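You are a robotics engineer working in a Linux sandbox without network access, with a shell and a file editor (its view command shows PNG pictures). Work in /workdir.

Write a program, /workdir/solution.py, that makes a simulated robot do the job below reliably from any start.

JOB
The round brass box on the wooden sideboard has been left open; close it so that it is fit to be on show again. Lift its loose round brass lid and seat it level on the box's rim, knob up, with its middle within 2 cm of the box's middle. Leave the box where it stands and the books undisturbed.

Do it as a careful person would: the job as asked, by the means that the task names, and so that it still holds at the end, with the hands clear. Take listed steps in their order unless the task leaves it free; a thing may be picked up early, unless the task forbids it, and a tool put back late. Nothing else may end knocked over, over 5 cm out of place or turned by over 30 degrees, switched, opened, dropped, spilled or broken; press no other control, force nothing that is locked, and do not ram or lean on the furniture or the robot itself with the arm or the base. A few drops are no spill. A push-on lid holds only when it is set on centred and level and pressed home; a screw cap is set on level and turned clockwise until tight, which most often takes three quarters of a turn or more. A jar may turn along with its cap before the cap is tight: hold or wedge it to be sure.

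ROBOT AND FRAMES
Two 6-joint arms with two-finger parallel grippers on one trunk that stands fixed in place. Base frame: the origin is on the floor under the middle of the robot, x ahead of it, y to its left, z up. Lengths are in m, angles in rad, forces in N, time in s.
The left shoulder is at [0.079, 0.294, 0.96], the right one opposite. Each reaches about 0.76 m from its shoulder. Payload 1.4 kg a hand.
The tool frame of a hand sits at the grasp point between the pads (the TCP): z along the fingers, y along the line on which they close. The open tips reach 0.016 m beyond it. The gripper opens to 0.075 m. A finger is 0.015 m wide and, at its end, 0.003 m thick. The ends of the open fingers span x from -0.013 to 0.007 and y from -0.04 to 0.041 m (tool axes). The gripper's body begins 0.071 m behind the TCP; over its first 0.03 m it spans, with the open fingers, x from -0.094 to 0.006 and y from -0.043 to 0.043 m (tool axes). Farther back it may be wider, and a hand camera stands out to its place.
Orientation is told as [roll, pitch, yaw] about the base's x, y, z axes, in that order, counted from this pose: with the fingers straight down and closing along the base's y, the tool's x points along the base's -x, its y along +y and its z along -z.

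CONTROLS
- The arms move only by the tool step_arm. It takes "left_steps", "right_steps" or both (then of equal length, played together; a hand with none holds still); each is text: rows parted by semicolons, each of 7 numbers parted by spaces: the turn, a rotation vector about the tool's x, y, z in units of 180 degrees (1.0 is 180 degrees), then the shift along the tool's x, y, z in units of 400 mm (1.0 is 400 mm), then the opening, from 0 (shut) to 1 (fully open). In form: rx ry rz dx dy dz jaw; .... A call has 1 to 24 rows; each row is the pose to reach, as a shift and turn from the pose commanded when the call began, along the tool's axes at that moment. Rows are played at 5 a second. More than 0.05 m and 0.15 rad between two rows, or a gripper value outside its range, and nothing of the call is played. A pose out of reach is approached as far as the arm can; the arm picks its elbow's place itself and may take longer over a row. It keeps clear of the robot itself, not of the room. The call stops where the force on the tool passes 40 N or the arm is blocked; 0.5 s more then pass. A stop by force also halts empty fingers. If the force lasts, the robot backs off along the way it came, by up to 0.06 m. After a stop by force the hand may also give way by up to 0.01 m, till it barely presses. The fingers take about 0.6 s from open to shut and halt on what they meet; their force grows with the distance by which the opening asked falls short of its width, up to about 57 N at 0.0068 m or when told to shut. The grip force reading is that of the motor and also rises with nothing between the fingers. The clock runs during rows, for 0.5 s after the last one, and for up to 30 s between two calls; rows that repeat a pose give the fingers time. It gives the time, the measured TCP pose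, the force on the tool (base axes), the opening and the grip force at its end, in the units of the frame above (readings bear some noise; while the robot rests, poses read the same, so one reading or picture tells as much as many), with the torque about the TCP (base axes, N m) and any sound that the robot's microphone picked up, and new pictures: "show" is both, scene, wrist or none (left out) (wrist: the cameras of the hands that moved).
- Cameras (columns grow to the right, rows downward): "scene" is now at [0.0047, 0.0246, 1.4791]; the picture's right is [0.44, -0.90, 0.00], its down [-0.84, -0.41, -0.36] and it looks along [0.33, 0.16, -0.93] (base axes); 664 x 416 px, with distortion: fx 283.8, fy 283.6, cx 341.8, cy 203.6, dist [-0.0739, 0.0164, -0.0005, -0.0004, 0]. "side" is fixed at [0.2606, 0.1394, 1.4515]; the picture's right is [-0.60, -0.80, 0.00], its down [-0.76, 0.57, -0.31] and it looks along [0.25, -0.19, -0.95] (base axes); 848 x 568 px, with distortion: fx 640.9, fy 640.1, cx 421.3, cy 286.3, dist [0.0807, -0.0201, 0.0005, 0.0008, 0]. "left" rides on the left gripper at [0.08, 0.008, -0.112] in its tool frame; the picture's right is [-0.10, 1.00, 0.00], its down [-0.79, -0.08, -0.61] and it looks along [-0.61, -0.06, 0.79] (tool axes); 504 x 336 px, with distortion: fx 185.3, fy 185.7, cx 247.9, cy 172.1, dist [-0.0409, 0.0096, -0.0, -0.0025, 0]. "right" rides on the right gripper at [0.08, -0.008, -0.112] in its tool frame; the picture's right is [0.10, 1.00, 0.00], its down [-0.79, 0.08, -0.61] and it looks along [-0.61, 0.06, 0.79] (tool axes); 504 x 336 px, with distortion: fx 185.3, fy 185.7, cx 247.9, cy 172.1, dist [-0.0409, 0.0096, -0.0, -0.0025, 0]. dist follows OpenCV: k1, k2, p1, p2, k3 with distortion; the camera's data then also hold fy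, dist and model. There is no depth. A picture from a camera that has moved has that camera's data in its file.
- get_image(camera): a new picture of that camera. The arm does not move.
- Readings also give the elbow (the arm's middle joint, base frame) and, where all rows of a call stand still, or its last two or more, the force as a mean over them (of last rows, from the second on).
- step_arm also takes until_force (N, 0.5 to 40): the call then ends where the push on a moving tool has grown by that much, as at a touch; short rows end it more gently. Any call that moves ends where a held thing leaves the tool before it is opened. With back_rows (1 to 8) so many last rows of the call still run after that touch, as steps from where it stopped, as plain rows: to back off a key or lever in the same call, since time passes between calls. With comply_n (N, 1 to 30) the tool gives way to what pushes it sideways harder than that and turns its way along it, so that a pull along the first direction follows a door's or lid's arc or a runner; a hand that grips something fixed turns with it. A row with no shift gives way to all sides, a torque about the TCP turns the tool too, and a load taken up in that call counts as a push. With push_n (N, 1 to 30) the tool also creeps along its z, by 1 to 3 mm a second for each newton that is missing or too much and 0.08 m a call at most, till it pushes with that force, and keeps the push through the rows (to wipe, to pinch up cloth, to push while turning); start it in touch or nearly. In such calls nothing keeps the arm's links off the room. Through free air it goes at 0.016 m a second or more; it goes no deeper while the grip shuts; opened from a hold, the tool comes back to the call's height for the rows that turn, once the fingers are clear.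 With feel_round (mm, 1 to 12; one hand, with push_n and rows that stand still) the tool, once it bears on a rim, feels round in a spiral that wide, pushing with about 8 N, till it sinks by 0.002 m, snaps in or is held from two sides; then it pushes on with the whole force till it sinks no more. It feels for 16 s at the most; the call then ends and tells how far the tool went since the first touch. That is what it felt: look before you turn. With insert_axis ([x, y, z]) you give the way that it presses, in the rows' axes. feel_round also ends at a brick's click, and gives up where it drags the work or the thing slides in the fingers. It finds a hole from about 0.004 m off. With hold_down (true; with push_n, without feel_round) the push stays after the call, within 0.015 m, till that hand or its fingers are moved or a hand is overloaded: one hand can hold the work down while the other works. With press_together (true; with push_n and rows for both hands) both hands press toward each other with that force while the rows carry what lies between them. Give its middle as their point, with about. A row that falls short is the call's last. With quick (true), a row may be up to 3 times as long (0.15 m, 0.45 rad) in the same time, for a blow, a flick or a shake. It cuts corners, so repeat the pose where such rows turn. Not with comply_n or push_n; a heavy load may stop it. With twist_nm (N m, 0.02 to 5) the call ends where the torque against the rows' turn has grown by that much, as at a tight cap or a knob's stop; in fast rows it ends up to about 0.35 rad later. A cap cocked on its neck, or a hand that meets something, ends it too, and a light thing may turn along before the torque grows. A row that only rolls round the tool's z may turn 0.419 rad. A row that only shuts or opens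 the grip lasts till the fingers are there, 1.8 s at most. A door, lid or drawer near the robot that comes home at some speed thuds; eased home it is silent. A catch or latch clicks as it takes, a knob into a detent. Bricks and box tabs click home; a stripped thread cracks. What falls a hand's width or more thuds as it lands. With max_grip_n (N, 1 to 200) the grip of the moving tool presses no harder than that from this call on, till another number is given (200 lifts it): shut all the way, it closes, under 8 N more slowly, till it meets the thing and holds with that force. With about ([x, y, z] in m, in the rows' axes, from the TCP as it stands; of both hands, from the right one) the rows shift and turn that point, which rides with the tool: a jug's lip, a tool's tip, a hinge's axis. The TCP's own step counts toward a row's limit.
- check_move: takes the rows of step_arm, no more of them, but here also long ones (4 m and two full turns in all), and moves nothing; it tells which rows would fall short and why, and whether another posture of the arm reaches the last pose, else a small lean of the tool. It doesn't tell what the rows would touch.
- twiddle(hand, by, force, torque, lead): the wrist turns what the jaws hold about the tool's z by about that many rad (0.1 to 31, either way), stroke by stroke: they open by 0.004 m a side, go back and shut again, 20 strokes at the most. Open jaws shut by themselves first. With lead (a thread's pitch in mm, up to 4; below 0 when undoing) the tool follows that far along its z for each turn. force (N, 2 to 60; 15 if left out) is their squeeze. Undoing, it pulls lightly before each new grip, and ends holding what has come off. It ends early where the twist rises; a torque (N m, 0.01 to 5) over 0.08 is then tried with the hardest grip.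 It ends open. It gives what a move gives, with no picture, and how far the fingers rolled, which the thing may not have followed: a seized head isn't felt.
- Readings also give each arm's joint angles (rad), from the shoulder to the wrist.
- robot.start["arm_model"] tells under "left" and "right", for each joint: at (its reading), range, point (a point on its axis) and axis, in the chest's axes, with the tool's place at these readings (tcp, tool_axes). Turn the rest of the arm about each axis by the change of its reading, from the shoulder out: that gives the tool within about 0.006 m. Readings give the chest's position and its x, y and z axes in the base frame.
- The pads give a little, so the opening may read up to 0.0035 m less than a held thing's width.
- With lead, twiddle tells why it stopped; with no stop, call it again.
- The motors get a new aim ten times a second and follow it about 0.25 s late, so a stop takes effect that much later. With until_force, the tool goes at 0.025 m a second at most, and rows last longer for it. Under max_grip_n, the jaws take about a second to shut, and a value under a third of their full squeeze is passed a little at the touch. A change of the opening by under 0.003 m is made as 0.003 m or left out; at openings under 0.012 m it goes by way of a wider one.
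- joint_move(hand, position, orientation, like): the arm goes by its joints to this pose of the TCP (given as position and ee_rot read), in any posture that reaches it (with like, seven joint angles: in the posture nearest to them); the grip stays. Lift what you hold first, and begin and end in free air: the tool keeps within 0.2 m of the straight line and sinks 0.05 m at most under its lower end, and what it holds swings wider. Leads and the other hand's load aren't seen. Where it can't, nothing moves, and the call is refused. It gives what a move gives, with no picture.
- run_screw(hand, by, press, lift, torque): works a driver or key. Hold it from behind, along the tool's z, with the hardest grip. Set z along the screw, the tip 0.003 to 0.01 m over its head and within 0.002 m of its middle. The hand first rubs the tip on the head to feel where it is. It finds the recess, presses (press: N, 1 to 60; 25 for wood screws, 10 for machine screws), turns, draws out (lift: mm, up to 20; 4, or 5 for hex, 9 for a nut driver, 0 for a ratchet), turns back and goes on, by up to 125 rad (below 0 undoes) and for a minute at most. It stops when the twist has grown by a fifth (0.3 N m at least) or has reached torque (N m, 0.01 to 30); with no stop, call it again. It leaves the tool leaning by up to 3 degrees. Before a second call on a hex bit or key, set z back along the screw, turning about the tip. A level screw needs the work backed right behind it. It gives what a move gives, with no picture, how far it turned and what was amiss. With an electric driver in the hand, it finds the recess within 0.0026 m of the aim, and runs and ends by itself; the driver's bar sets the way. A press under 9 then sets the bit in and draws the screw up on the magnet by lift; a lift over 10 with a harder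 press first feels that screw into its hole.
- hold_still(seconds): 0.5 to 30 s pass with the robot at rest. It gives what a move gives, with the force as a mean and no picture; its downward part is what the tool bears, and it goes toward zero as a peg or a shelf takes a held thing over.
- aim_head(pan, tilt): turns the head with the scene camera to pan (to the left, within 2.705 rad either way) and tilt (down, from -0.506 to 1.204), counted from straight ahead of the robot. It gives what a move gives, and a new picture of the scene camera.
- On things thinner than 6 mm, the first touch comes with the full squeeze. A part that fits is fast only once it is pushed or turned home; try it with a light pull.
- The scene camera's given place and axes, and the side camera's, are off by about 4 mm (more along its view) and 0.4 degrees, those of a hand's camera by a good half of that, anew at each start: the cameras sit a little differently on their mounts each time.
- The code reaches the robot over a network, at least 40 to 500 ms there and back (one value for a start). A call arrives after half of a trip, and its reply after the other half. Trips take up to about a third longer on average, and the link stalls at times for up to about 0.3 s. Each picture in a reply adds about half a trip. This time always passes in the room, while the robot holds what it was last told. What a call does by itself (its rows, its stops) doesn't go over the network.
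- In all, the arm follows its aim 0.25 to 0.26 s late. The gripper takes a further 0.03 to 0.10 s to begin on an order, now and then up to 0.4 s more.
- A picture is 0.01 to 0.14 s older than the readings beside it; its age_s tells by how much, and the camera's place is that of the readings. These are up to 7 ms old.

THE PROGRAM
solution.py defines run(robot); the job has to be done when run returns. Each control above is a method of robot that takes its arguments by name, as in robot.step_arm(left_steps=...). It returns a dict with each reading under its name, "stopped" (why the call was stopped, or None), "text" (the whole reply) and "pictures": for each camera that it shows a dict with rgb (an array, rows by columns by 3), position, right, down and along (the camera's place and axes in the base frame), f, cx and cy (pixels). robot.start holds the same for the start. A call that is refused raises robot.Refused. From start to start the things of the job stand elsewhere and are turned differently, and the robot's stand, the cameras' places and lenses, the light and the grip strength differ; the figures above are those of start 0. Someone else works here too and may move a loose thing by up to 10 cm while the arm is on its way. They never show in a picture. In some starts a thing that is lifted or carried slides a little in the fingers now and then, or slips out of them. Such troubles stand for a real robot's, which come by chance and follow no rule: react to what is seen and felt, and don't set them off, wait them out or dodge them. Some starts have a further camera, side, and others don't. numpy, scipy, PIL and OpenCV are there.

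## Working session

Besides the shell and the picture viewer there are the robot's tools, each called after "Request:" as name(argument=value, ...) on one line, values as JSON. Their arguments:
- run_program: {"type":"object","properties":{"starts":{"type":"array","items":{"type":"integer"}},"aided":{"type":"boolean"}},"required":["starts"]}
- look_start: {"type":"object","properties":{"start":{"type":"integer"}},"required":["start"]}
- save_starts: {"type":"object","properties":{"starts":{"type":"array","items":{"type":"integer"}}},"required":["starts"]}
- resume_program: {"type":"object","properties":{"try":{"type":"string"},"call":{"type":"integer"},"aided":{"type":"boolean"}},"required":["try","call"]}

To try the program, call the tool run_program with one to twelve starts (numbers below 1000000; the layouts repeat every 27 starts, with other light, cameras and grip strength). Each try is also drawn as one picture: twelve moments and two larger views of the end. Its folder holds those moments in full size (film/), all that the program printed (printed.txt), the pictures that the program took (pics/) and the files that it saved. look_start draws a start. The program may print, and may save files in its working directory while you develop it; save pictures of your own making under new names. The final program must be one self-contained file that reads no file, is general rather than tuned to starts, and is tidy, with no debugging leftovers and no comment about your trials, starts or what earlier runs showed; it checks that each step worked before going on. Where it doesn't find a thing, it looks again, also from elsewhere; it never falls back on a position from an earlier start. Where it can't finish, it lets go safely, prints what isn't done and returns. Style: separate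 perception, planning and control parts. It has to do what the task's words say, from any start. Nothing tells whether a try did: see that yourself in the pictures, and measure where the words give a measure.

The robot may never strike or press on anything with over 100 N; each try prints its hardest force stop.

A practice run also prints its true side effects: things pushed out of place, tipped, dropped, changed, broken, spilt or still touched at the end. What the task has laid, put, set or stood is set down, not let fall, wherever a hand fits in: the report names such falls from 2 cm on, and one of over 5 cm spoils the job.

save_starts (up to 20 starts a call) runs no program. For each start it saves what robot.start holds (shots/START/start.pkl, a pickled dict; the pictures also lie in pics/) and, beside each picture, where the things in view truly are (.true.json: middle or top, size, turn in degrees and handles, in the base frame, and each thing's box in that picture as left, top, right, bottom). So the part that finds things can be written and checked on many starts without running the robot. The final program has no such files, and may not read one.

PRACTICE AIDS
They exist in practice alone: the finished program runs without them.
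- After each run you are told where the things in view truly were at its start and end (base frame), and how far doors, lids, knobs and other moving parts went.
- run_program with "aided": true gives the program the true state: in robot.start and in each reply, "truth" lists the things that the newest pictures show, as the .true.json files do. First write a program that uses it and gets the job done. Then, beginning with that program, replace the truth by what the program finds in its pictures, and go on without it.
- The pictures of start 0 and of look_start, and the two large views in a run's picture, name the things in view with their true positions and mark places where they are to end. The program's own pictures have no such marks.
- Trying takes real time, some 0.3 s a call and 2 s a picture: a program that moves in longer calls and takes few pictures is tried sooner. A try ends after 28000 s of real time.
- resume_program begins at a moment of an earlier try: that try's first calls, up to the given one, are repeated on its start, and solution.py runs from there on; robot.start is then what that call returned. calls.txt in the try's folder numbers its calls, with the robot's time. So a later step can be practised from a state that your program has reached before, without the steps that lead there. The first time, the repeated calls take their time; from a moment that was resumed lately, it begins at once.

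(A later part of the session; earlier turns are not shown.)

```bash
cd /workdir; cat > dev/fr2.py <<'EOF'
import pickle,sys,numpy as np
np.set_printoptions(linewidth=250,suppress=True,precision=0)
D=pickle.load(open(sys.argv[1],'rb'))
q0=D[35][1]
tags=[]
for d in D:
    if d[0] not in tags: tags.append(d[0])
for t in tags:
    j=int(t[5] if t[0]=='s' else t[3])
    X=[d for d in D if d[0]==t]
    c=np.array([d[1] for d in X]);q=np.array([d[2] for d in X])
    print(t);print(' cmd',' '.join('%3.0f'%v for v in (c-q0)[:,j]*1e3));print(' lag',' '.join('%3.0f'%v for v in (c-q)[:,j]*1e3))
    for k in range(6):
        if k!=j and np.ptp((c-q)[:,k])>0.004: print('  j%d'%k,' '.join('%3.0f'%v for v in (c-q)[:,k]*1e3))
EOF
python3 dev/fr2.py runs/009_start2/fr.pkl
```

```text
small0
 cmd   4   8  12  16  20  24  28  32  36  40  44  48  52  56  60  56  52  48  44  40  36  32  28  24  20  16  12   8   4   0  -4  -8 -12 -16 -20   0
 lag  -1  -1   2   5   4   4   4   4   5   5   6   4   4   3   6   4   1   0  -3  -4  -2  -2  -3  -2  -2  -3  -2  -4  -3  -5  -1  -2  -4  -3  -6   4
  j1  16  15  16  16  14  16  14  15  16  15  15  13  15  15  13  13  13  13  14  12  13  12  13  14  12  12  10  10  11  11   9   8  10  10   9   7
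  j2  -8  -5  -8  -8  -5 -10  -6  -7  -9  -9  -8  -4  -8  -8  -6  -4  -6  -4  -6  -3  -4  -5  -7  -6  -5  -5  -0  -1  -4  -3   1   3  -1  -0   0   5
  j3  -2  -3  -0  -1  -3   2  -2  -1   2   2   0  -4   2   0  -0  -1  -1  -2  -2  -3  -3  -1   0  -1  -1  -1  -3  -2  -1  -2  -4  -6  -3  -3  -3  -7
  j4  -6  -4  -3  -3  -2  -4  -3  -3  -1  -3  -1  -3  -2  -2   1   2  -2   2   2   2   1  -1  -2   1   2   2   1  -2   0  -2   2   2   1   2  -4  -2
  j5  -2  -3  -3  -4  -3  -4  -3  -3  -3  -5  -3  -2  -3  -3  -2  -2  -2   1  -1  -1  -2  -2  -1  -0  -1  -1  -1  -1  -1  -2  -1  -1  -3  -2  -3  -4
big0_1
 cmd  40   0  50  10  45   5  -5 -15  25  35   0
 lag   0  -6   3 -10   3  -9  -6  -4   3   4  -5
  j2  -1   0   0   4   2   2   3   3   4   3   1
  j3  -1  -3  -4  -9   2   3  -0  -1  -1  -0   1
  j4  -3   0   0  -5  -4  -2  -5  -2  -5  -3   1
  j5  -2  -1  -3  -3  -4  -3  -1  -0  -2  -2   0
big0_6
 cmd  40   0  50  10  45   5  -5 -15  25  35   0
 lag   4  -5   3  -5   3  -3  -5  -4   5   5  -3
  j2   0   0  -3  -4  -8  -4  -4  -2  -2  -4  -6
  j3  -1  -2   8   7  10   2   4   3   3   1   2
  j4  -3   0  -0  -2  -0   2  -3  -1   2   1  -1
small1
 cmd   4   8  12  16  20  24  28  32  36  40  44  48  52  56  60  56  52  48  44  40  36  32  28  24  20  16  12   8   4   0  -4  -8 -12 -16 -20   0
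 lag  12  16  16  19  20   9  14  15  16  12  15  19  17  21  12   8   4   0  -3  -6 -11 -12 -16 -19 -20 -16 -20 -18 -21 -17 -21 -20 -23 -21 -19  -1
  j0  -4  -4  -3  -4  -3  -4  -3  -3  -2  -2  -2  -1  -2  -2  -2  -1  -1  -1  -1  -1  -1  -1  -1  -2  -1  -1  -2  -0   0  -1  -0   0  -1   0  -0  -2
  j2  -6  -6  -2  -4  -6  -1  -3  -1  -2  -0   2  -0   1  -2  -3  -2  -2  -2  -2  -2  -1  -8  -7   1   0  -4  -3  -5  -0  -3  -2  -4  -3  -4  -4  -4
  j3   2   3  -4   4   6  -4  -0  -1  -0  -3  -3   0   1   4  -1  -4  -1  -1  -1   2   1   7   4  -2  -3   2   0   8   2  -5   3   2   1   2   7   5
  j4  -4  -4  -0  -2  -2  -3  -3  -1  -2  -2  -2   0  -1  -1  -1  -0  -1  -1  -1  -1   1   0  -1  -1  -1  -2  -2   1   1  -0  -0  -1  -2  -1   0  -1
big1_1
 cmd  40   0  50  10  45   5  -5 -15  25  35   0
 lag  14 -19  16 -27   8 -20 -19 -22  16  16 -15
  j2  -5  -6   4   2  -1  -3  -3  -1  -2 -10  -7
  j3   0   6  -1   0   3  -3  -2   2   9  12   8
  j4  -3   0  -1  -2   3  -2  -1  -0  -1  -2  -1
  j5   1   2   1  -2   0  -2  -2  -1  -2  -1   0
big1_6
 cmd  40   0  50  10  45   5  -5 -15  25  35   0
 lag  17 -23  16 -20  11 -22 -23 -17  19  19 -16
  j0  -2  -2  -2  -1  -4  -1  -2   1  -2  -1  -0
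  j2  -2   9   1  -1   2   2   3  -2  -7  -8   2
  j3   2  -5   2   3  -1  -3  -6   3   8   8  -9
small2
 cmd   4   8  12  16  20  24  28  32  36  40  44  48  52  56  60  56  52  48  44  40  36  32  28  24  20  16  12   8   4   0  -4  -8 -12 -16 -20   0
 lag   7   5   7   3   3   3   8  -0  -7  -4   3   2   3   9  10   5   1  -0  -5  -4  -5  -9   4  -1  -2  -6 -10  -9  -0  -1  -3  -8  -5  -5   1   2
  j0  -0  -1  -1  -3  -1  -2  -2   1   1  -0  -0  -1   0  -0  -0  -0  -1  -0  -0   1   0  -0   0  -1   1   1   0   0  -0   1   2   0   1  -0   2  -1
  j1 -17 -16 -15 -16 -14 -14 -15 -15 -14 -14 -14 -13 -14 -14 -15 -14 -13 -14 -12 -12 -13 -13 -14 -13 -14 -12 -12 -13 -13 -13 -11 -11 -13 -12 -12 -11
  j3  -9  -2  -6   0   0   1   0   6   3   6  -0   3  -0  -1  -6  -5  -4  -4  -1  -5   6   5  -4  -2  -1  -2  -0   5  -3  -4  -5  -2   2  -1  -5   2
big2_1
 cmd  40   0  50  10  45   5  -5 -15  25  35   0
 lag  -0 -25  -4 -20  -0  -6  -6  -8   6   7   2
  j0  -1  -1  -1   2   1   1   2   0  -2  -1  -3
  j1 -11 -11 -10  -9  -7  -9  -8  -8  -7  -5  -7
  j3   6   5   5  -1  -0  -5  -3  -2   3   3  -9
big2_6
 cmd  40   0  50  10  45   5  -5 -15  25  35   0
 lag   6   6   5  -6   7  -5  -2  -8  -4   1  -7
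  j0  -0   1  -3   1   1   1  -1  -0   0   2  -1
  j3   0  -6  -0   1   3  -3  -2   2   7   6  -6
small3
 cmd   4   8  12  16  20  24  28  32  36  40  44  48  52  56  60  56  52  48  44  40  36  32  28  24  20  16  12   8   4   0  -4  -8 -12 -16 -20   0
 lag   1   2   6   6   3   7   4   6  10   8   6   9   5   8   6  -3 -11   0  -4  -9  -3  -7 -11   4  -2  -6  -5 -11  -6  -8  -6 -12   1  -5  -5  10
  j0   0   2   0   0   1   0   1   1   0   0   1   0  -1   0  -0   1  -0  -1  -1   2  -1  -0  -0  -2   0  -1  -1   0  -2  -0  -0  -2  -2  -0  -0  -0
  j2  -9  -8  -6  -8  -5  -6  -6 -10 -10  -9  -9 -10 -10  -9  -9  -5   2  -1  -1  -0   1   1   1  -5  -3  -2  -3  -1  -1  -3  -0   2   0   1  -1   0
big3_1
 cmd  40   0  50  10  45   5  -5 -15  25  35   0
 lag  11  -4   9 -14   6 -12  -9  -3   8   7  -8
  j0  -2  -0   1  -1   0  -0  -2   0  -2   2  -0
  j2  -7  -8  -7  -1  -4  -1   2   3   2   0   1
  j4  -0   1   4   1   3   1  -2   1  -1   1   1
big3_6
 cmd  40   0  50  10  45   5  -5 -15  25  35   0
 lag  11   2  13   2   3  -4   2  -2   4   6  -6
  j2  -5  -7  -7  -7  -4  -7  -4  -3  -3  -4  -7
  j4   0  -0   2   3   1  -0  -1   0   1   2   4
```

```bash
cd /workdir
python3 -c "
import pickle,cv2,numpy as np
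S=pickle.load(open('runs/008_start22/shots.pkl','rb'))
print([(i,s['tag']) for i,s in enumerate(S[:30])])
ims=[cv2.resize(cv2.rotate(S[i]['pics']['left']['rgb'],cv2.ROTATE_180)[:,:,::-1],None,fx=1.9,fy=1.9,interpolation=cv2.INTER_CUBIC) for i in [2,4,9,14]]
cv2.imwrite('m.png',np.vstack([np.hstack(ims[:2]),np.hstack(ims[2:])]))
"
```

```text
[(0, 'start'), (1, 'far'), (2, 'pre'), (3, 'at'), (4, 'grip'), (5, 'lift'), (6, 'carried'), (7, 'hover'), (8, 'hover'), (9, 'hover'), (10, 'down'), (11, 'down'), (12, 'down'), (13, 'open'), (14, 'back'), (15, 'far'), (16, 'pre'), (17, 'at'), (18, 'grip'), (19, 'lift'), (20, 'carried'), (21, 'hover'), (22, 'hover'), (23, 'hover'), (24, 'down'), (25, 'down'), (26, 'down'), (27, 'open'), (28, 'back'), (29, 'far')]
```

View /workdir/m.png

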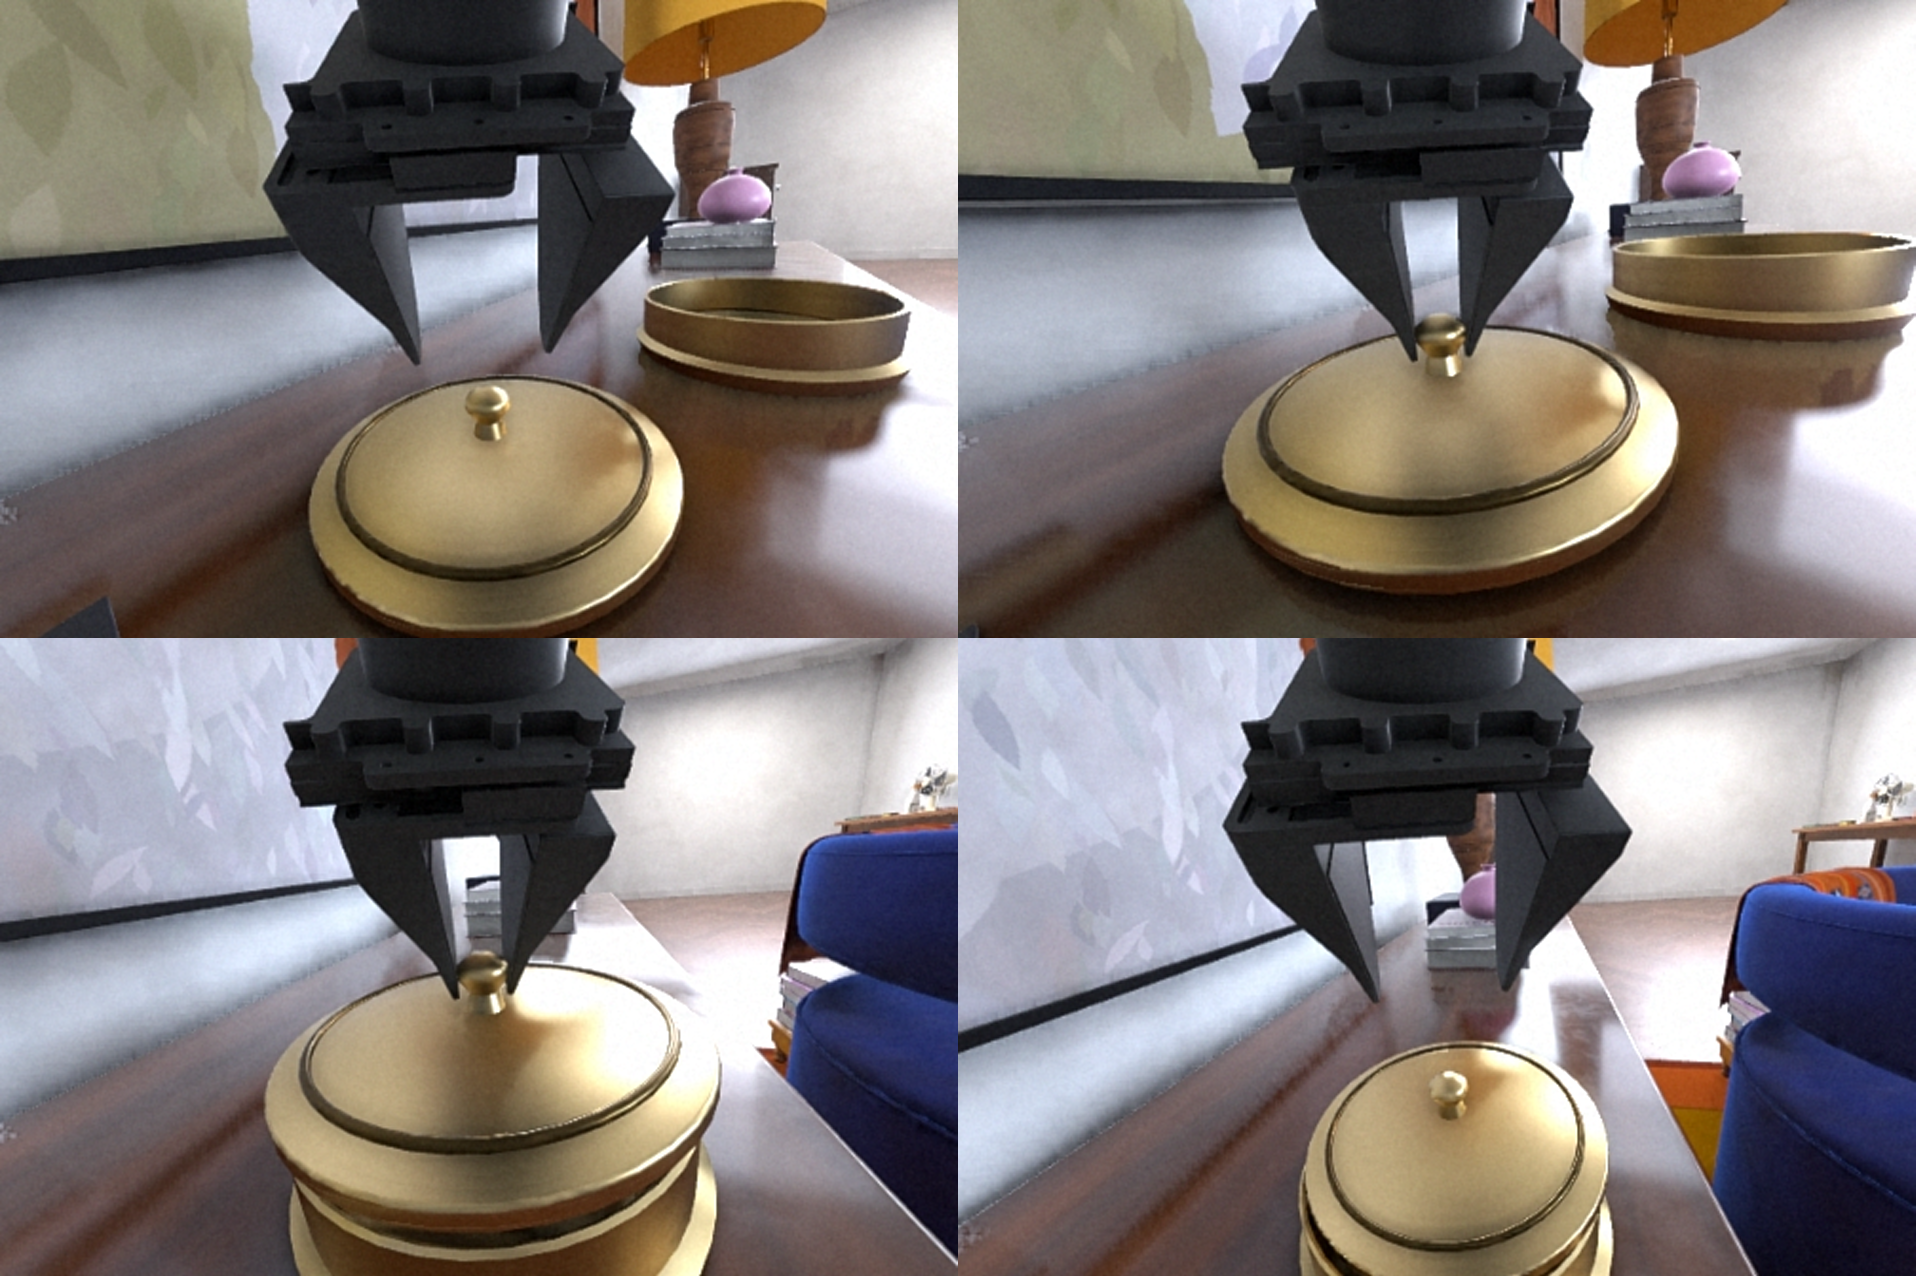

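```bash
cd /workdir; cat > dev/cal0.py <<'EOF'
import pickle,cv2,numpy as np,sys
from scipy.optimize import least_squares
from scipy.ndimage import map_coordinates,gaussian_filter1d
np.set_printoptions(linewidth=200,suppress=True,precision=4)
def unit(v): return v/np.linalg.norm(v,axis=-1,keepdims=True)
class Cam:
    def __init__(s,p):
        s.o=np.array(p['position']);A=np.array([p['right'],p['down'],p['along']]);U,_,V=np.linalg.svd(A);s.A=U@V
        s.f=np.array([p['f'],p.get('fy',p['f'])]);s.c=np.array([p['cx'],p['cy']]);s.d=p.get('dist',np.zeros(5));s.rgb=p['rgb'].astype(np.float32)
    def project(s,P):
        X=(P-s.o)@s.A.T;x=X[...,0]/X[...,2];y=X[...,1]/X[...,2];r=x*x+y*y;k1,k2,p1,p2,k3=s.d
        g=1+r*(k1+r*(k2+r*k3))
        return np.stack([x*g+2*p1*x*y+p2*(r+2*x*x),y*g+p1*(r+2*y*y)+2*p2*x*y],-1)*s.f+s.c
def circ(x,r,z,phi):
    n=unit(np.array([x[3],x[4],1]));e1=unit(np.cross([0,1,0],n));e2=np.cross(n,e1)
    return x[:3]+n*z+r*(np.cos(phi)[:,None]*e1+np.sin(phi)[:,None]*e2)
def draw(cam,items,sc=3):
    im=cv2.resize(cam.rgb.astype(np.uint8)[:,:,::-1],None,fx=sc,fy=sc,interpolation=cv2.INTER_CUBIC)
    for x,r,z,col in items:
        for u in cam.project(circ(x,r,z,np.linspace(0,6.283,60))):
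            if np.abs(u).max()<2000: cv2.circle(im,tuple(((u+.5)*sc-.5).round().astype(int)),1,col,-1)
    return cv2.rotate(im,cv2.ROTATE_180)
if __name__=='__main__':
    S=pickle.load(open('runs/008_start22/shots.pkl','rb'))
    ims=[]
    for i in [2,9]:
        s=S[i];cam=Cam(s['pics']['left'])
        l=np.r_[np.array(s['lid']['centre'])-[0,0,.0205],0,0];b=np.r_[s['box']['centre'][:2],.56,0,0]
        ims.append(draw(cam,[(l,.083,.011,(0,0,255)),(l,.069,.015,(0,255,0)),(l,.0102,.034,(255,0,0)),(b,.084,.008,(255,0,255)),(b,.08,.045,(255,255,0))])[400:,300:])
    cv2.imwrite('m.png',np.vstack(ims))
EOF
python3 dev/cal0.py
```

```text
(no output)
```

View /workdir/m.png

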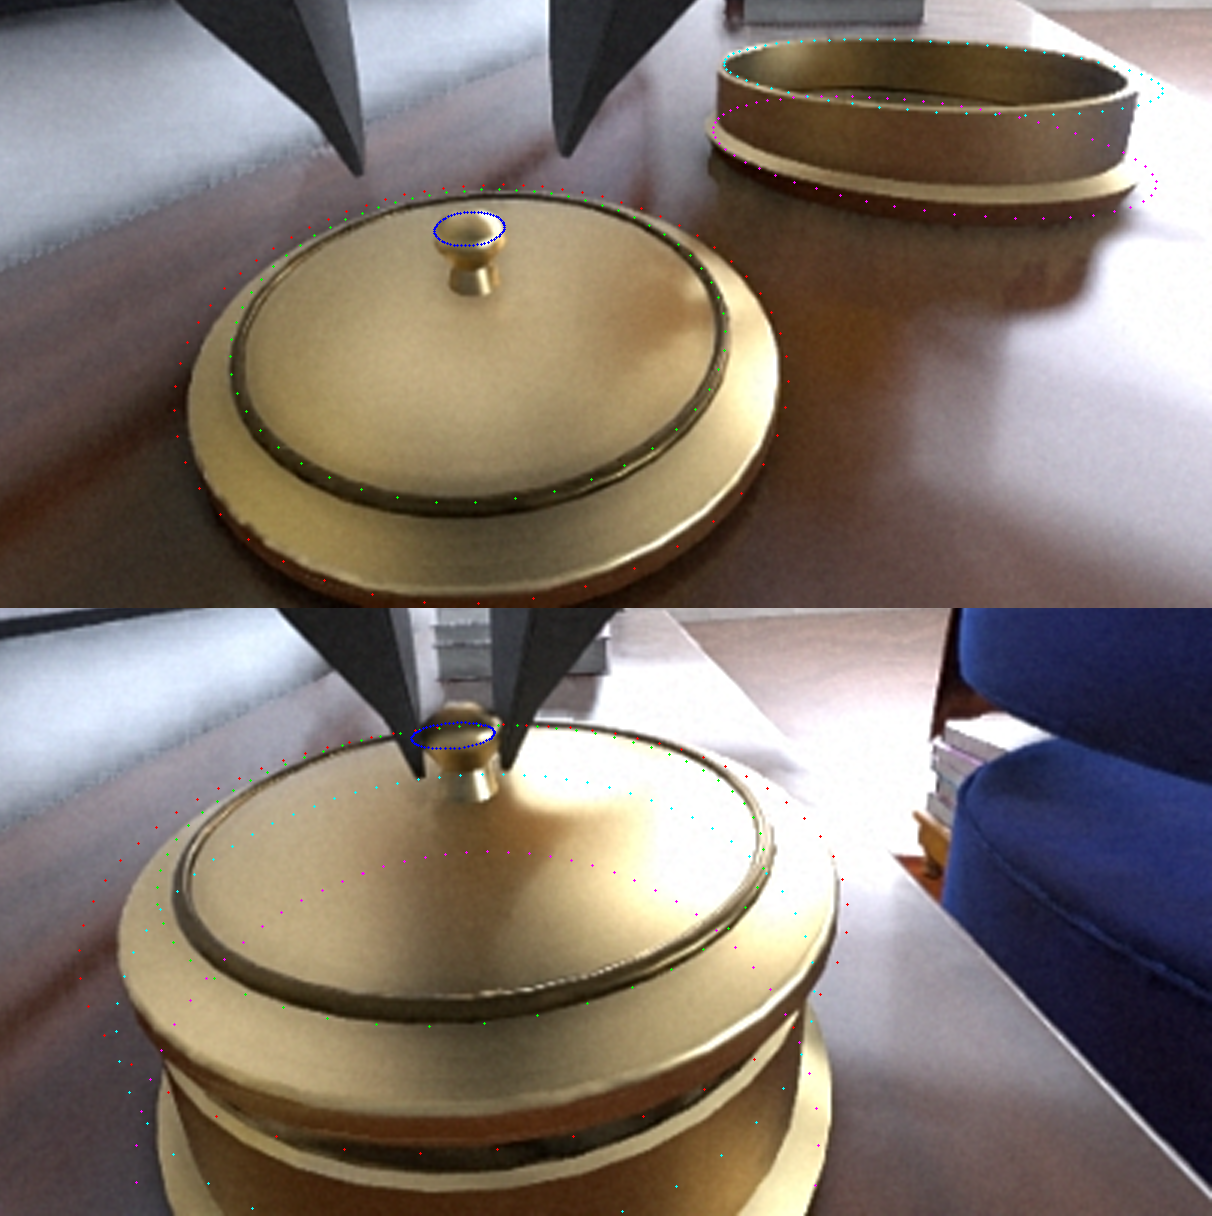

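```bash
cd /workdir; cat > dev/vis.py <<'EOF'
from dataclasses import dataclass, replace
import cv2
import numpy as np
from scipy.ndimage import gaussian_filter1d

UP = np.array([0.0, 0.0, 1.0])

def unit(v):
    return v / np.linalg.norm(v, axis=-1, keepdims=True)

@dataclass(frozen=True)
class Circle:
    radius: float
    height: float
    look: str            # "falls" / "rises": brightness going outward; "dark": a dark line
    weight: float = 1.0

@dataclass(frozen=True)
class Shape:
    circles: tuple
    solids: tuple        # (radius, bottom, top) of the cylinders that hide what is behind them

LID = Shape((Circle(0.0690, 0.0150, "dark"), Circle(0.0828, 0.0105, "falls", 0.5)),
            ((0.072, 0.0, 0.005), (0.083, 0.005, 0.0105), (0.069, 0.0105, 0.015)))
BOX = Shape((Circle(0.0790, 0.045, "falls"), Circle(0.0750, 0.045, "rises"),
             Circle(0.0840, 0.008, "falls"), Circle(0.0790, 0.009, "rises")),
            ((0.079, 0.0, 0.045),))
BEAD = 0.0028

class View:
    def __init__(self, picture):
        self.origin = np.array(picture["position"], float)
        u, _, vt = np.linalg.svd(np.array([picture["right"], picture["down"], picture["along"]]))
        self.axes = u @ vt
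        self.focal = np.array([picture["f"], picture.get("fy", picture["f"])])
        self.centre = np.array([picture["cx"], picture["cy"]])
        self.dist = np.array(picture.get("dist", np.zeros(5)), float)
        self.rgb = np.asarray(picture["rgb"], np.float32)
        self.grey = cv2.GaussianBlur(self.rgb[..., :2].mean(axis=2), (0, 0), 0.6)
        self.size = np.array(self.grey.shape[::-1])

    def project(self, points):
        local = (points - self.origin) @ self.axes.T
        depth = np.maximum(local[..., 2], 1e-3)
        x, y = np.clip(local[..., 0] / depth, -3, 3), np.clip(local[..., 1] / depth, -3, 3)
        k1, k2, p1, p2, k3 = self.dist
        r2 = np.minimum(x * x + y * y, 3.5)
        gain = 1 + r2 * (k1 + r2 * (k2 + r2 * k3))
        return np.stack([x * gain + 2 * p1 * x * y + p2 * (r2 + 2 * x * x),
                         y * gain + p1 * (r2 + 2 * y * y) + 2 * p2 * x * y], -1) * self.focal + self.centre

    def inside(self, pixels, margin=0.0):
        return np.all((pixels >= margin) & (pixels <= self.size - 1 - margin), axis=-1)

    @staticmethod
    def sample(image, pixels):
        pixels = pixels.astype(np.float32)
        return cv2.remap(image, pixels[..., 0], pixels[..., 1], cv2.INTER_LINEAR, borderMode=cv2.BORDER_REPLICATE)

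def axis_of(pose):
    return unit(np.array([pose[3], pose[4], 1.0]))

def on_circle(pose, radius, height, angles):
    axis = axis_of(pose)
    first = unit(np.array([axis[2], 0.0, -axis[0]]))
    second = np.cross(axis, first)
    return (pose[:3] + np.multiply.outer(height, axis) + (radius * np.cos(angles))[..., None] * first
            + (radius * np.sin(angles))[..., None] * second)

def hidden(view, points, shape, pose, margin=-0.0003):
    axis = axis_of(pose)
    start, ray = points - pose[:3], view.origin - points
    height, climb = start @ axis, ray @ axis
    climb = np.where(np.abs(climb) < 1e-6, 1e-6, climb)
    flat_start, flat_ray = start - np.outer(height, axis), ray - np.outer(climb, axis)
    nearest = -np.sum(flat_start * flat_ray, 1) / np.maximum(np.sum(flat_ray ** 2, 1), 1e-9)
    result = np.zeros(len(points), bool)
    for radius, bottom, top in shape.solids:
        ends = np.sort([(bottom - margin - height) / climb, (top + margin - height) / climb], axis=0)
        enter, leave = np.maximum(ends[0], 0), np.minimum(ends[1], 1)
        closest = flat_start + flat_ray * np.clip(nearest, enter, leave)[:, None]
        result |= (enter < leave) & (np.linalg.norm(closest, axis=1) < radius + margin)
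    return result

def find_edges(view, shape, pose, reach, cover=None, count=96):
    angles = (np.arange(count) + 0.5) * 2 * np.pi / count
    found = []
    for index, circle in enumerate(shape.circles):
        points = on_circle(pose, circle.radius, circle.height, angles)
        pixels = view.project(points)
        tangent = view.project(on_circle(pose, circle.radius, circle.height, angles + 0.01)) - pixels
        outward = view.project(on_circle(pose, circle.radius + 0.001, circle.height, angles)) - pixels
        normal = unit(tangent[:, ::-1] * [1, -1] + 1e-9)
        normal *= np.where(np.sum(normal * outward, 1) < 0, -1, 1)[:, None]
        seen = view.inside(pixels, 4) & ~hidden(view, points, shape, pose)
        if cover is not None:
            seen &= ~hidden(view, points, *cover, margin=0.0006)
        if not seen.any():
            continue
        pixels, normal, points = pixels[seen], normal[seen], points[seen]
        steps = np.arange(-reach, reach + 0.25, 0.5)
        def grey(offset):
            return view.sample(view.grey, pixels[:, None] + normal[:, None] * (steps + offset)[..., None])
        if circle.look == "dark":
            width = BEAD * view.focal[0] / ((points - view.origin) @ view.axes[2])[:, None]
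            core = (grey(-width / 3) + grey(0) + grey(width / 3)) / 3
            flanks = np.array([grey(-width / 2 - 1.2), grey(width / 2 + 1.2)])
            response = flanks.mean(axis=0) - core
            contrast = (flanks.min(axis=0) - core) / (core + 30)
        else:
            inner, outer = grey(-0.8), grey(0.8)
            response = inner - outer if circle.look == "falls" else outer - inner
            contrast = response / (np.minimum(inner, outer) + 30)
        peaks = (response[:, 1:-1] >= response[:, :-2]) & (response[:, 1:-1] > response[:, 2:]) & (contrast[:, 1:-1] > 0.05)
        merit = np.where(peaks, response[:, 1:-1] * np.exp(-0.5 * (steps[1:-1] / reach) ** 2), 0)
        best = merit.argmax(axis=1) + 1
        rows = np.arange(len(best))
        before, at, after = (response[rows, best + k] for k in (-1, 0, 1))
        shift = steps[best] + 0.25 * (after - before) / np.maximum(2 * at - before - after, 1e-6)
        hit = merit.max(axis=1) > 0
        weight = np.where(hit, circle.weight * np.clip(contrast[rows, best] / 0.25, 0, 1), 0)
        found.append(np.column_stack([np.full(len(best), index), angles[seen], normal, pixels + normal * np.where(hit, shift, 0)[:, None], weight]))
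    return np.vstack(found) if found else np.zeros((0, 7))

def misses(view, shape, pose, edges):
    index = edges[:, 0].astype(int)
    radius = np.array([c.radius for c in shape.circles])[index]
    height = np.array([c.height for c in shape.circles])[index]
    return np.sum((view.project(on_circle(pose, radius, height, edges[:, 1])) - edges[:, 4:6]) * edges[:, 2:4], 1)

def fit(view, shape, pose, spread, cover=None, reaches=(8, 5, 3, 2), prior=None):
    prior = pose.copy() if prior is None else prior
    stiffness = np.diag(1 / np.asarray(spread, float) ** 2)
    for reach in reaches:
        edges = find_edges(view, shape, pose, reach, cover)
        if len(edges) < 12: return pose,0,None,edges
        for scale in (reach / 2, reach / 3, reach / 4, reach / 4):
            miss = misses(view, shape, pose, edges)
            slope = np.column_stack([(misses(view, shape, pose + d, edges) - miss) / 1e-5 for d in np.eye(5) * 1e-5])
            weight = edges[:, 6] / (1 + (miss / scale) ** 2) ** 2 / 1.0 ** 2
            information = slope.T @ (slope * weight[:, None]) + stiffness
            pose = pose - np.linalg.solve(information, slope.T @ (weight * miss) + stiffness @ (pose - prior))
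    good = (np.abs(misses(view, shape, pose, edges)) < 0.9) & (edges[:, 6] > 0)
    return pose, good.mean(), np.sqrt(np.diag(np.linalg.inv(information))), edges
EOF
cat > dev/cal1.py <<'EOF'
import sys,pickle;sys.path.insert(0,'dev')
from vis import *
from scipy.optimize import least_squares
np.set_printoptions(linewidth=200,suppress=True,precision=2)
def draw(view,items,sc=2):
    im=cv2.resize(view.rgb.astype(np.uint8)[:,:,::-1],None,fx=sc,fy=sc,interpolation=cv2.INTER_CUBIC)
    for shape,pose,edges in items:
        m=misses(view,shape,pose,edges)
        for e,mm in zip(edges,m):
            col=(255,0,0) if e[6]==0 else (0,255,0) if abs(mm)<0.9 else (0,0,255)
            cv2.circle(im,tuple(((e[4:6]+.5)*sc-.5).round().astype(int)),1,col,-1)
    return im
def calibrate(shape,obs,free,fixed_sd=1e-2):
    for it in range(4):
        R=[fit(v,shape,p,sp,cover=c,reaches=(8,5,3,2) if it<2 else (3,2)) for v,p,sp,c in obs]
        obs=[(v,r[0],sp,c) for (v,p,sp,c),r in zip(obs,R)]
        ok=[i for i,r in enumerate(R) if r[1]>0.35]
        def mk(x):
            cs=list(shape.circles)
            for (k,f),d in zip(free,x): cs[k]=replace(cs[k],**{f:getattr(cs[k],f)+d})
            return replace(shape,circles=tuple(cs))
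        H=np.eye(len(free))/fixed_sd**2;g=np.zeros(len(free))
        for i in ok:
            v,p,sp,c=obs[i];E=R[i][3];m=misses(v,shape,p,E);w=E[:,6]/(1+(m/1.0)**2)**2
            Jp=np.column_stack([(misses(v,shape,p+d,E)-m)/1e-5 for d in np.eye(5)*1e-5])
            Js=np.column_stack([(misses(v,mk(d),p,E)-m)/1e-5 for d in np.eye(len(free))*1e-5])
            A=Jp.T@(Jp*w[:,None])+np.diag(1/np.array(sp)**2);B=Js.T@(Jp*w[:,None])
            H+=Js.T@(Js*w[:,None])-B@np.linalg.solve(A,B.T);g+=Js.T@(w*m)-B@np.linalg.solve(A,Jp.T@(w*m))
        shape=mk(-np.linalg.solve(H,g))
        print(len(ok),'of',len(R),'support %.2f'%np.mean([R[i][1] for i in ok]),[(round(c.radius*1e3,2),round(c.height*1e3,2)) for c in shape.circles])
    return shape,obs,R
if __name__=='__main__':
    S=pickle.load(open('runs/008_start22/shots.pkl','rb'))
    sp=[.02,.02,.02,.1,.1]
    obs=[(View(s['pics']['left']),np.r_[np.array(s['lid']['centre'])-[0,0,.0205],0,0],sp,None) for s in S[1:60]]
    lid,obs,R=calibrate(LID,obs,[(0,'radius'),(0,'height')])
    for s,r in list(zip(S[1:],R))[:16]: print(s['tag'],(r[0][:3]+axis_of(r[0])*.0205-s['lid']['centre'])*1e3,np.degrees(r[0][3:]),s['lid']['tilt'],round(r[1],2),r[2]*1e3)
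    ob=[(o[0],np.r_[np.array(s['box']['centre'][:2])+(o[1][:2]-s['lid']['centre'][:2]),.56+o[1][2]+.0205-s['lid']['centre'][2],0,0],[.02,.02,.02,.03,.03],(lid,o[1])) for s,o in zip(S[1:],obs) if s['tag'] in('far','pre','at','lift','carried','hover') and (s['tag'] in ('hover','carried') or s['lid']['centre'][2]<.59)]
    box,ob,RB=calibrate(BOX,ob,[(0,'radius'),(1,'radius'),(2,'height'),(3,'height'),(3,'radius')])
    ims=[draw(obs[i][0],[(lid,R[i][0],R[i][3])]) for i in (0,2)]+[draw(ob[i][0],[(box,RB[i][0],RB[i][3])]) for i in (0,5)]
    ims=[cv2.rotate(im,cv2.ROTATE_180)[200:] for im in ims]
    cv2.imwrite('m.png',np.vstack([np.hstack(ims[:2]),np.hstack(ims[2:])]))
EOF
python3 dev/cal1.py
```

```text
59 of 59 support 0.58 [(np.float64(69.09), np.float64(15.07)), (82.8, 10.5)]
59 of 59 support 0.59 [(np.float64(69.16), np.float64(15.12)), (82.8, 10.5)]
59 of 59 support 0.59 [(np.float64(69.21), np.float64(15.16)), (82.8, 10.5)]
59 of 59 support 0.59 [(np.float64(69.25), np.float64(15.2)), (82.8, 10.5)]
far [ 1.01  0.53 -4.71] [0.38 1.45] 0 0.83 [0.59 0.19 0.5  5.53 4.83]
pre [ 1.8  -0.19 -3.94] [0.34 1.3 ] 0 0.68 [0.41 0.17 0.29 4.25 4.07]
at [ 3.81  0.37 -3.63] [0.66 1.21] 0 0.61 [0.25 0.16 0.17 3.32 3.08]
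grip [ 3.76 -0.87 -3.76] [0.66 1.2 ] 0 0.62 [0.25 0.16 0.17 3.29 2.97]
lift [ 4.07  0.31 -3.67] [2.84 1.11] 2 0.61 [0.25 0.16 0.17 3.27 3.05]
carried [ 1.45 -3.84 -2.11] [1.39 1.34] 1 0.52 [0.44 0.21 0.24 3.91 3.37]
hover [ 1.89 -3.63 -1.76] [1.56 1.68] 1 0.53 [0.45 0.21 0.24 3.92 3.38]
hover [ 2.61 -3.83 -1.03] [1.41 1.32] 1 0.51 [0.44 0.21 0.24 4.09 3.24]
hover [ 2.34 -3.97 -1.55] [0.76 1.36] 0 0.49 [0.45 0.22 0.24 3.93 3.25]
down [ 1.43 -3.14 -2.21] [0.69 1.7 ] 0 0.53 [0.44 0.2  0.23 3.95 3.36]
down [ 2.18 -0.96 -1.96] [0.25 1.98] 1 0.52 [0.43 0.21 0.23 3.85 3.24]
down [ 2.99 -1.05 -3.29] [-0.21  2.92] 2 0.53 [0.43 0.2  0.23 3.95 3.25]
open [ 2.75 -1.78 -1.78] [-0.92  4.15] 3 0.53 [0.43 0.2  0.23 3.89 3.43]
back [ 1.11 -3.56 -1.54] [-1.17  4.23] 3 0.83 [0.41 0.27 0.41 4.73 4.87]
far [ 1.61 -2.69 -1.88] [-1.13  4.22] 3 0.86 [0.5  0.32 0.49 5.24 5.13]
pre [ 1.61 -1.62 -2.64] [-0.83  4.09] 3 0.68 [0.41 0.23 0.32 4.09 4.35]
18 of 19 support 0.56 [(np.float64(78.88), 45.0), (np.float64(74.85), 45.0), (84.0, np.float64(9.11)), (np.float64(78.79), np.float64(12.25))]
18 of 19 support 0.61 [(np.float64(78.43), 45.0), (np.float64(74.56), 45.0), (84.0, np.float64(10.71)), (np.float64(78.29), np.float64(15.05))]
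18 of 19 support 0.78 [(np.float64(78.21), 45.0), (np.float64(74.39), 45.0), (84.0, np.float64(11.64)), (np.float64(78.29), np.float64(15.05))]
18 of 19 support 0.80 [(np.float64(78.17), 45.0), (np.float64(74.33), 45.0), (84.0, np.float64(12.06)), (np.float64(78.29), np.float64(15.05))]
```

View /workdir/m.png

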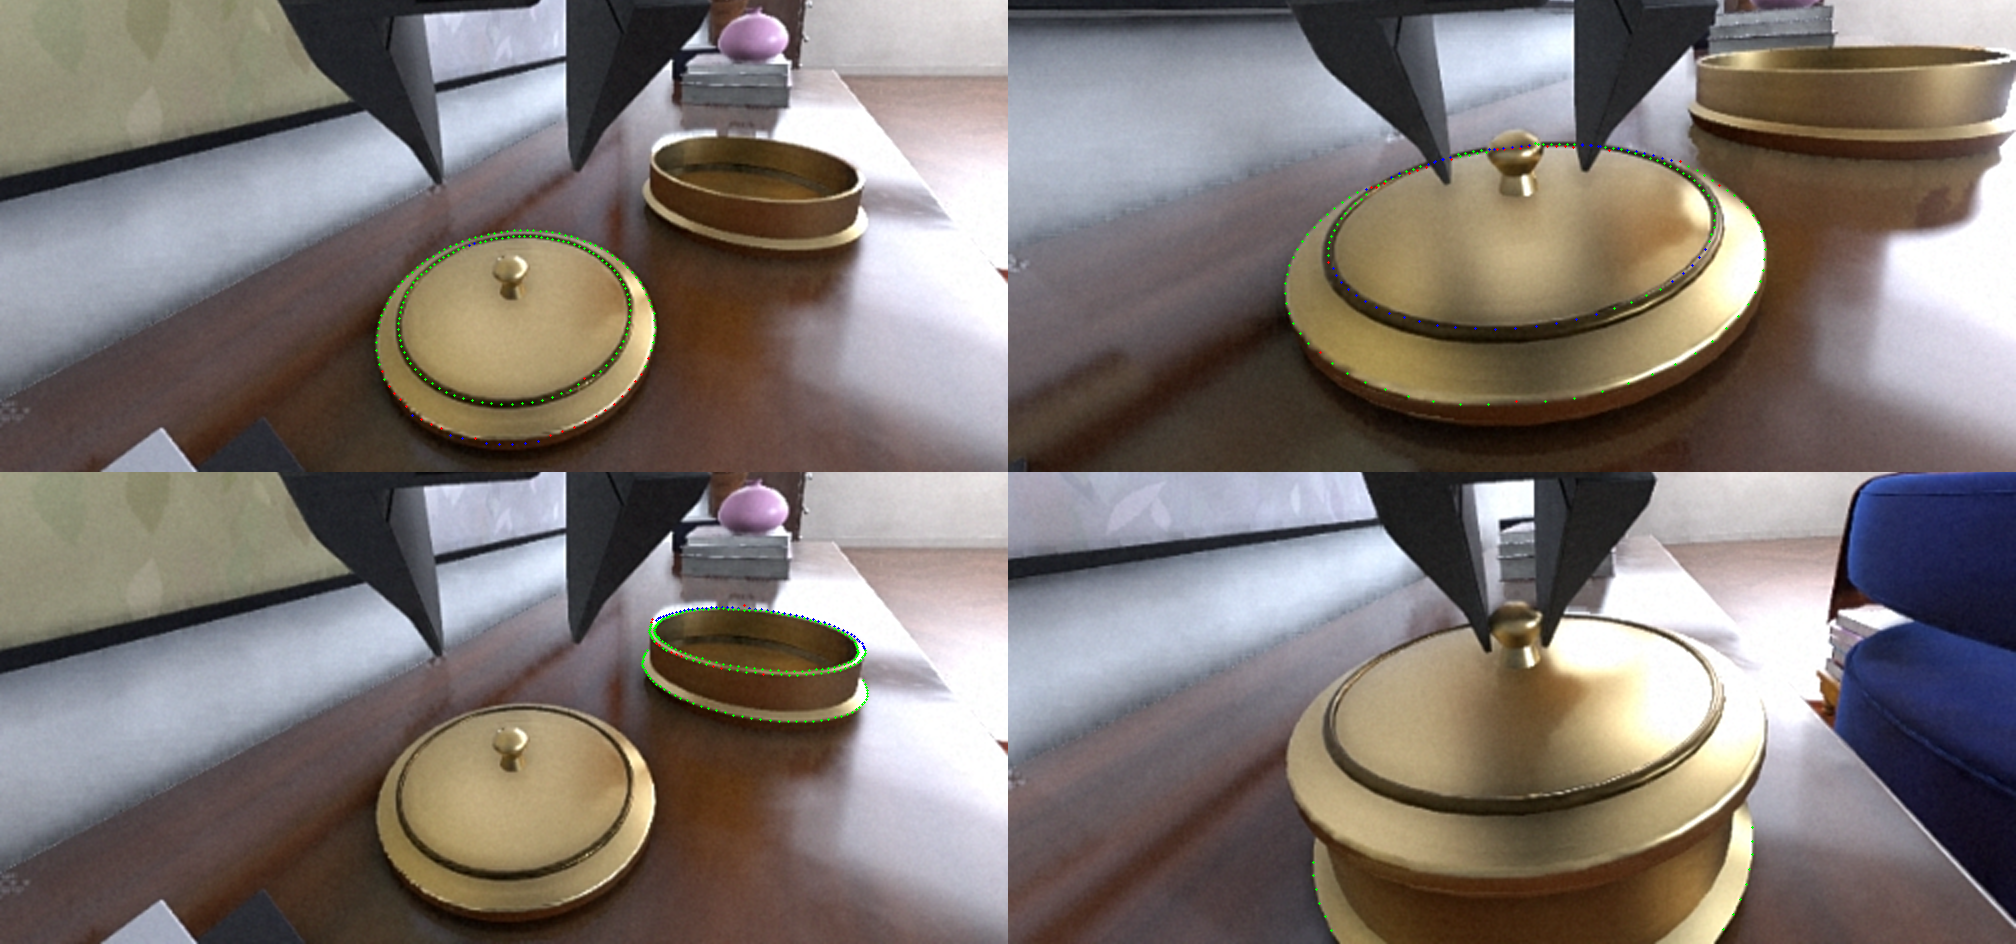

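```bash
cd /workdir; cat > dev/cal2.py <<'EOF'
from cal1 import *
import cal1
S=pickle.load(open('runs/008_start22/shots.pkl','rb'))
sp=[.02,.02,.02,.1,.1]
ring=Shape((Circle(.069,.015,'dark'),),())
obs=[]
for s in S[1:45]:
    v=View(s['pics']['left']);r=fit(v,ring,np.r_[np.array(s['lid']['centre'])-[0,0,.0205],0,0],sp,reaches=(14,10,8,5,3,2));obs.append((v,r[0],sp,None))
    if len(obs)<12: print(s['tag'],(r[0][:3]+axis_of(r[0])*.0205-s['lid']['centre'])*1e3,np.degrees(r[0][3:]),s['lid']['tilt'],round(r[1],2),r[2]*1e3)
# profile of mean gradient over (r,z) given ring pose
ang=np.linspace(0,2*np.pi,120,endpoint=False)
best=[]
for r in np.arange(.078,.088,.0004):
  for z in np.arange(.005,.017,.0004):
    t=0
    for v,p,_,_ in obs[:20]:
        px=v.project(on_circle(p,r,z,ang));o=v.project(on_circle(p,r+.001,z,ang))-px;tg=v.project(on_circle(p,r,z,ang+.01))-px
        n=unit(tg[:,::-1]*[1,-1]);n*=np.sign((n*o).sum(1))[:,None];w=np.linalg.norm(tg,axis=1)*v.inside(px,3)
        t+=(w*np.clip(v.sample(v.grey,(px-n*.8)[None])-v.sample(v.grey,(px+n*.8)[None]),-40,40)).sum()
    best.append((t,r,z))
print([(round(t),round(r,4),round(z,4)) for t,r,z in sorted(best)[::-1][:6]])
ims=[]
for i in (1,2):
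    v,p=obs[i][:2];sc=4
    im=cv2.resize(v.rgb.astype(np.uint8)[:,:,::-1],None,fx=sc,fy=sc,interpolation=cv2.INTER_CUBIC)
    t,r,z=max(best)
    for rr,zz,col in [(.069,.015,(0,255,0)),(r,z,(0,0,255)),(r,z-.006,(255,0,0)),(.0102,.034,(255,0,0))]:
        for u in v.project(on_circle(p,rr,zz,ang[::2])): cv2.circle(im,tuple(((u+.5)*sc-.5).round().astype(int)),1,col,-1)
    for zz in np.arange(.015,.0451,.005): cv2.circle(im,tuple(((v.project(p[:3]+axis_of(p)*zz)+.5)*sc-.5).round().astype(int)),2,(255,0,255),-1)
    ims.append(cv2.rotate(im,cv2.ROTATE_180)[620:,450:1600])
cv2.imwrite('m.png',np.vstack(ims))
EOF
PYTHONPATH=dev python3 dev/cal2.py
```

```text
Traceback (most recent call last):
  File "/workdir/dev/cal2.py", line 1, in <module>
    from cal1 import *
  File "/workdir/dev/cal1.py", line 2, in <module>
    from vis import *
  File "/workdir/dev/vis.py", line 2, in <module>
    import cv2
ModuleNotFoundError: No module named 'cv2'
```

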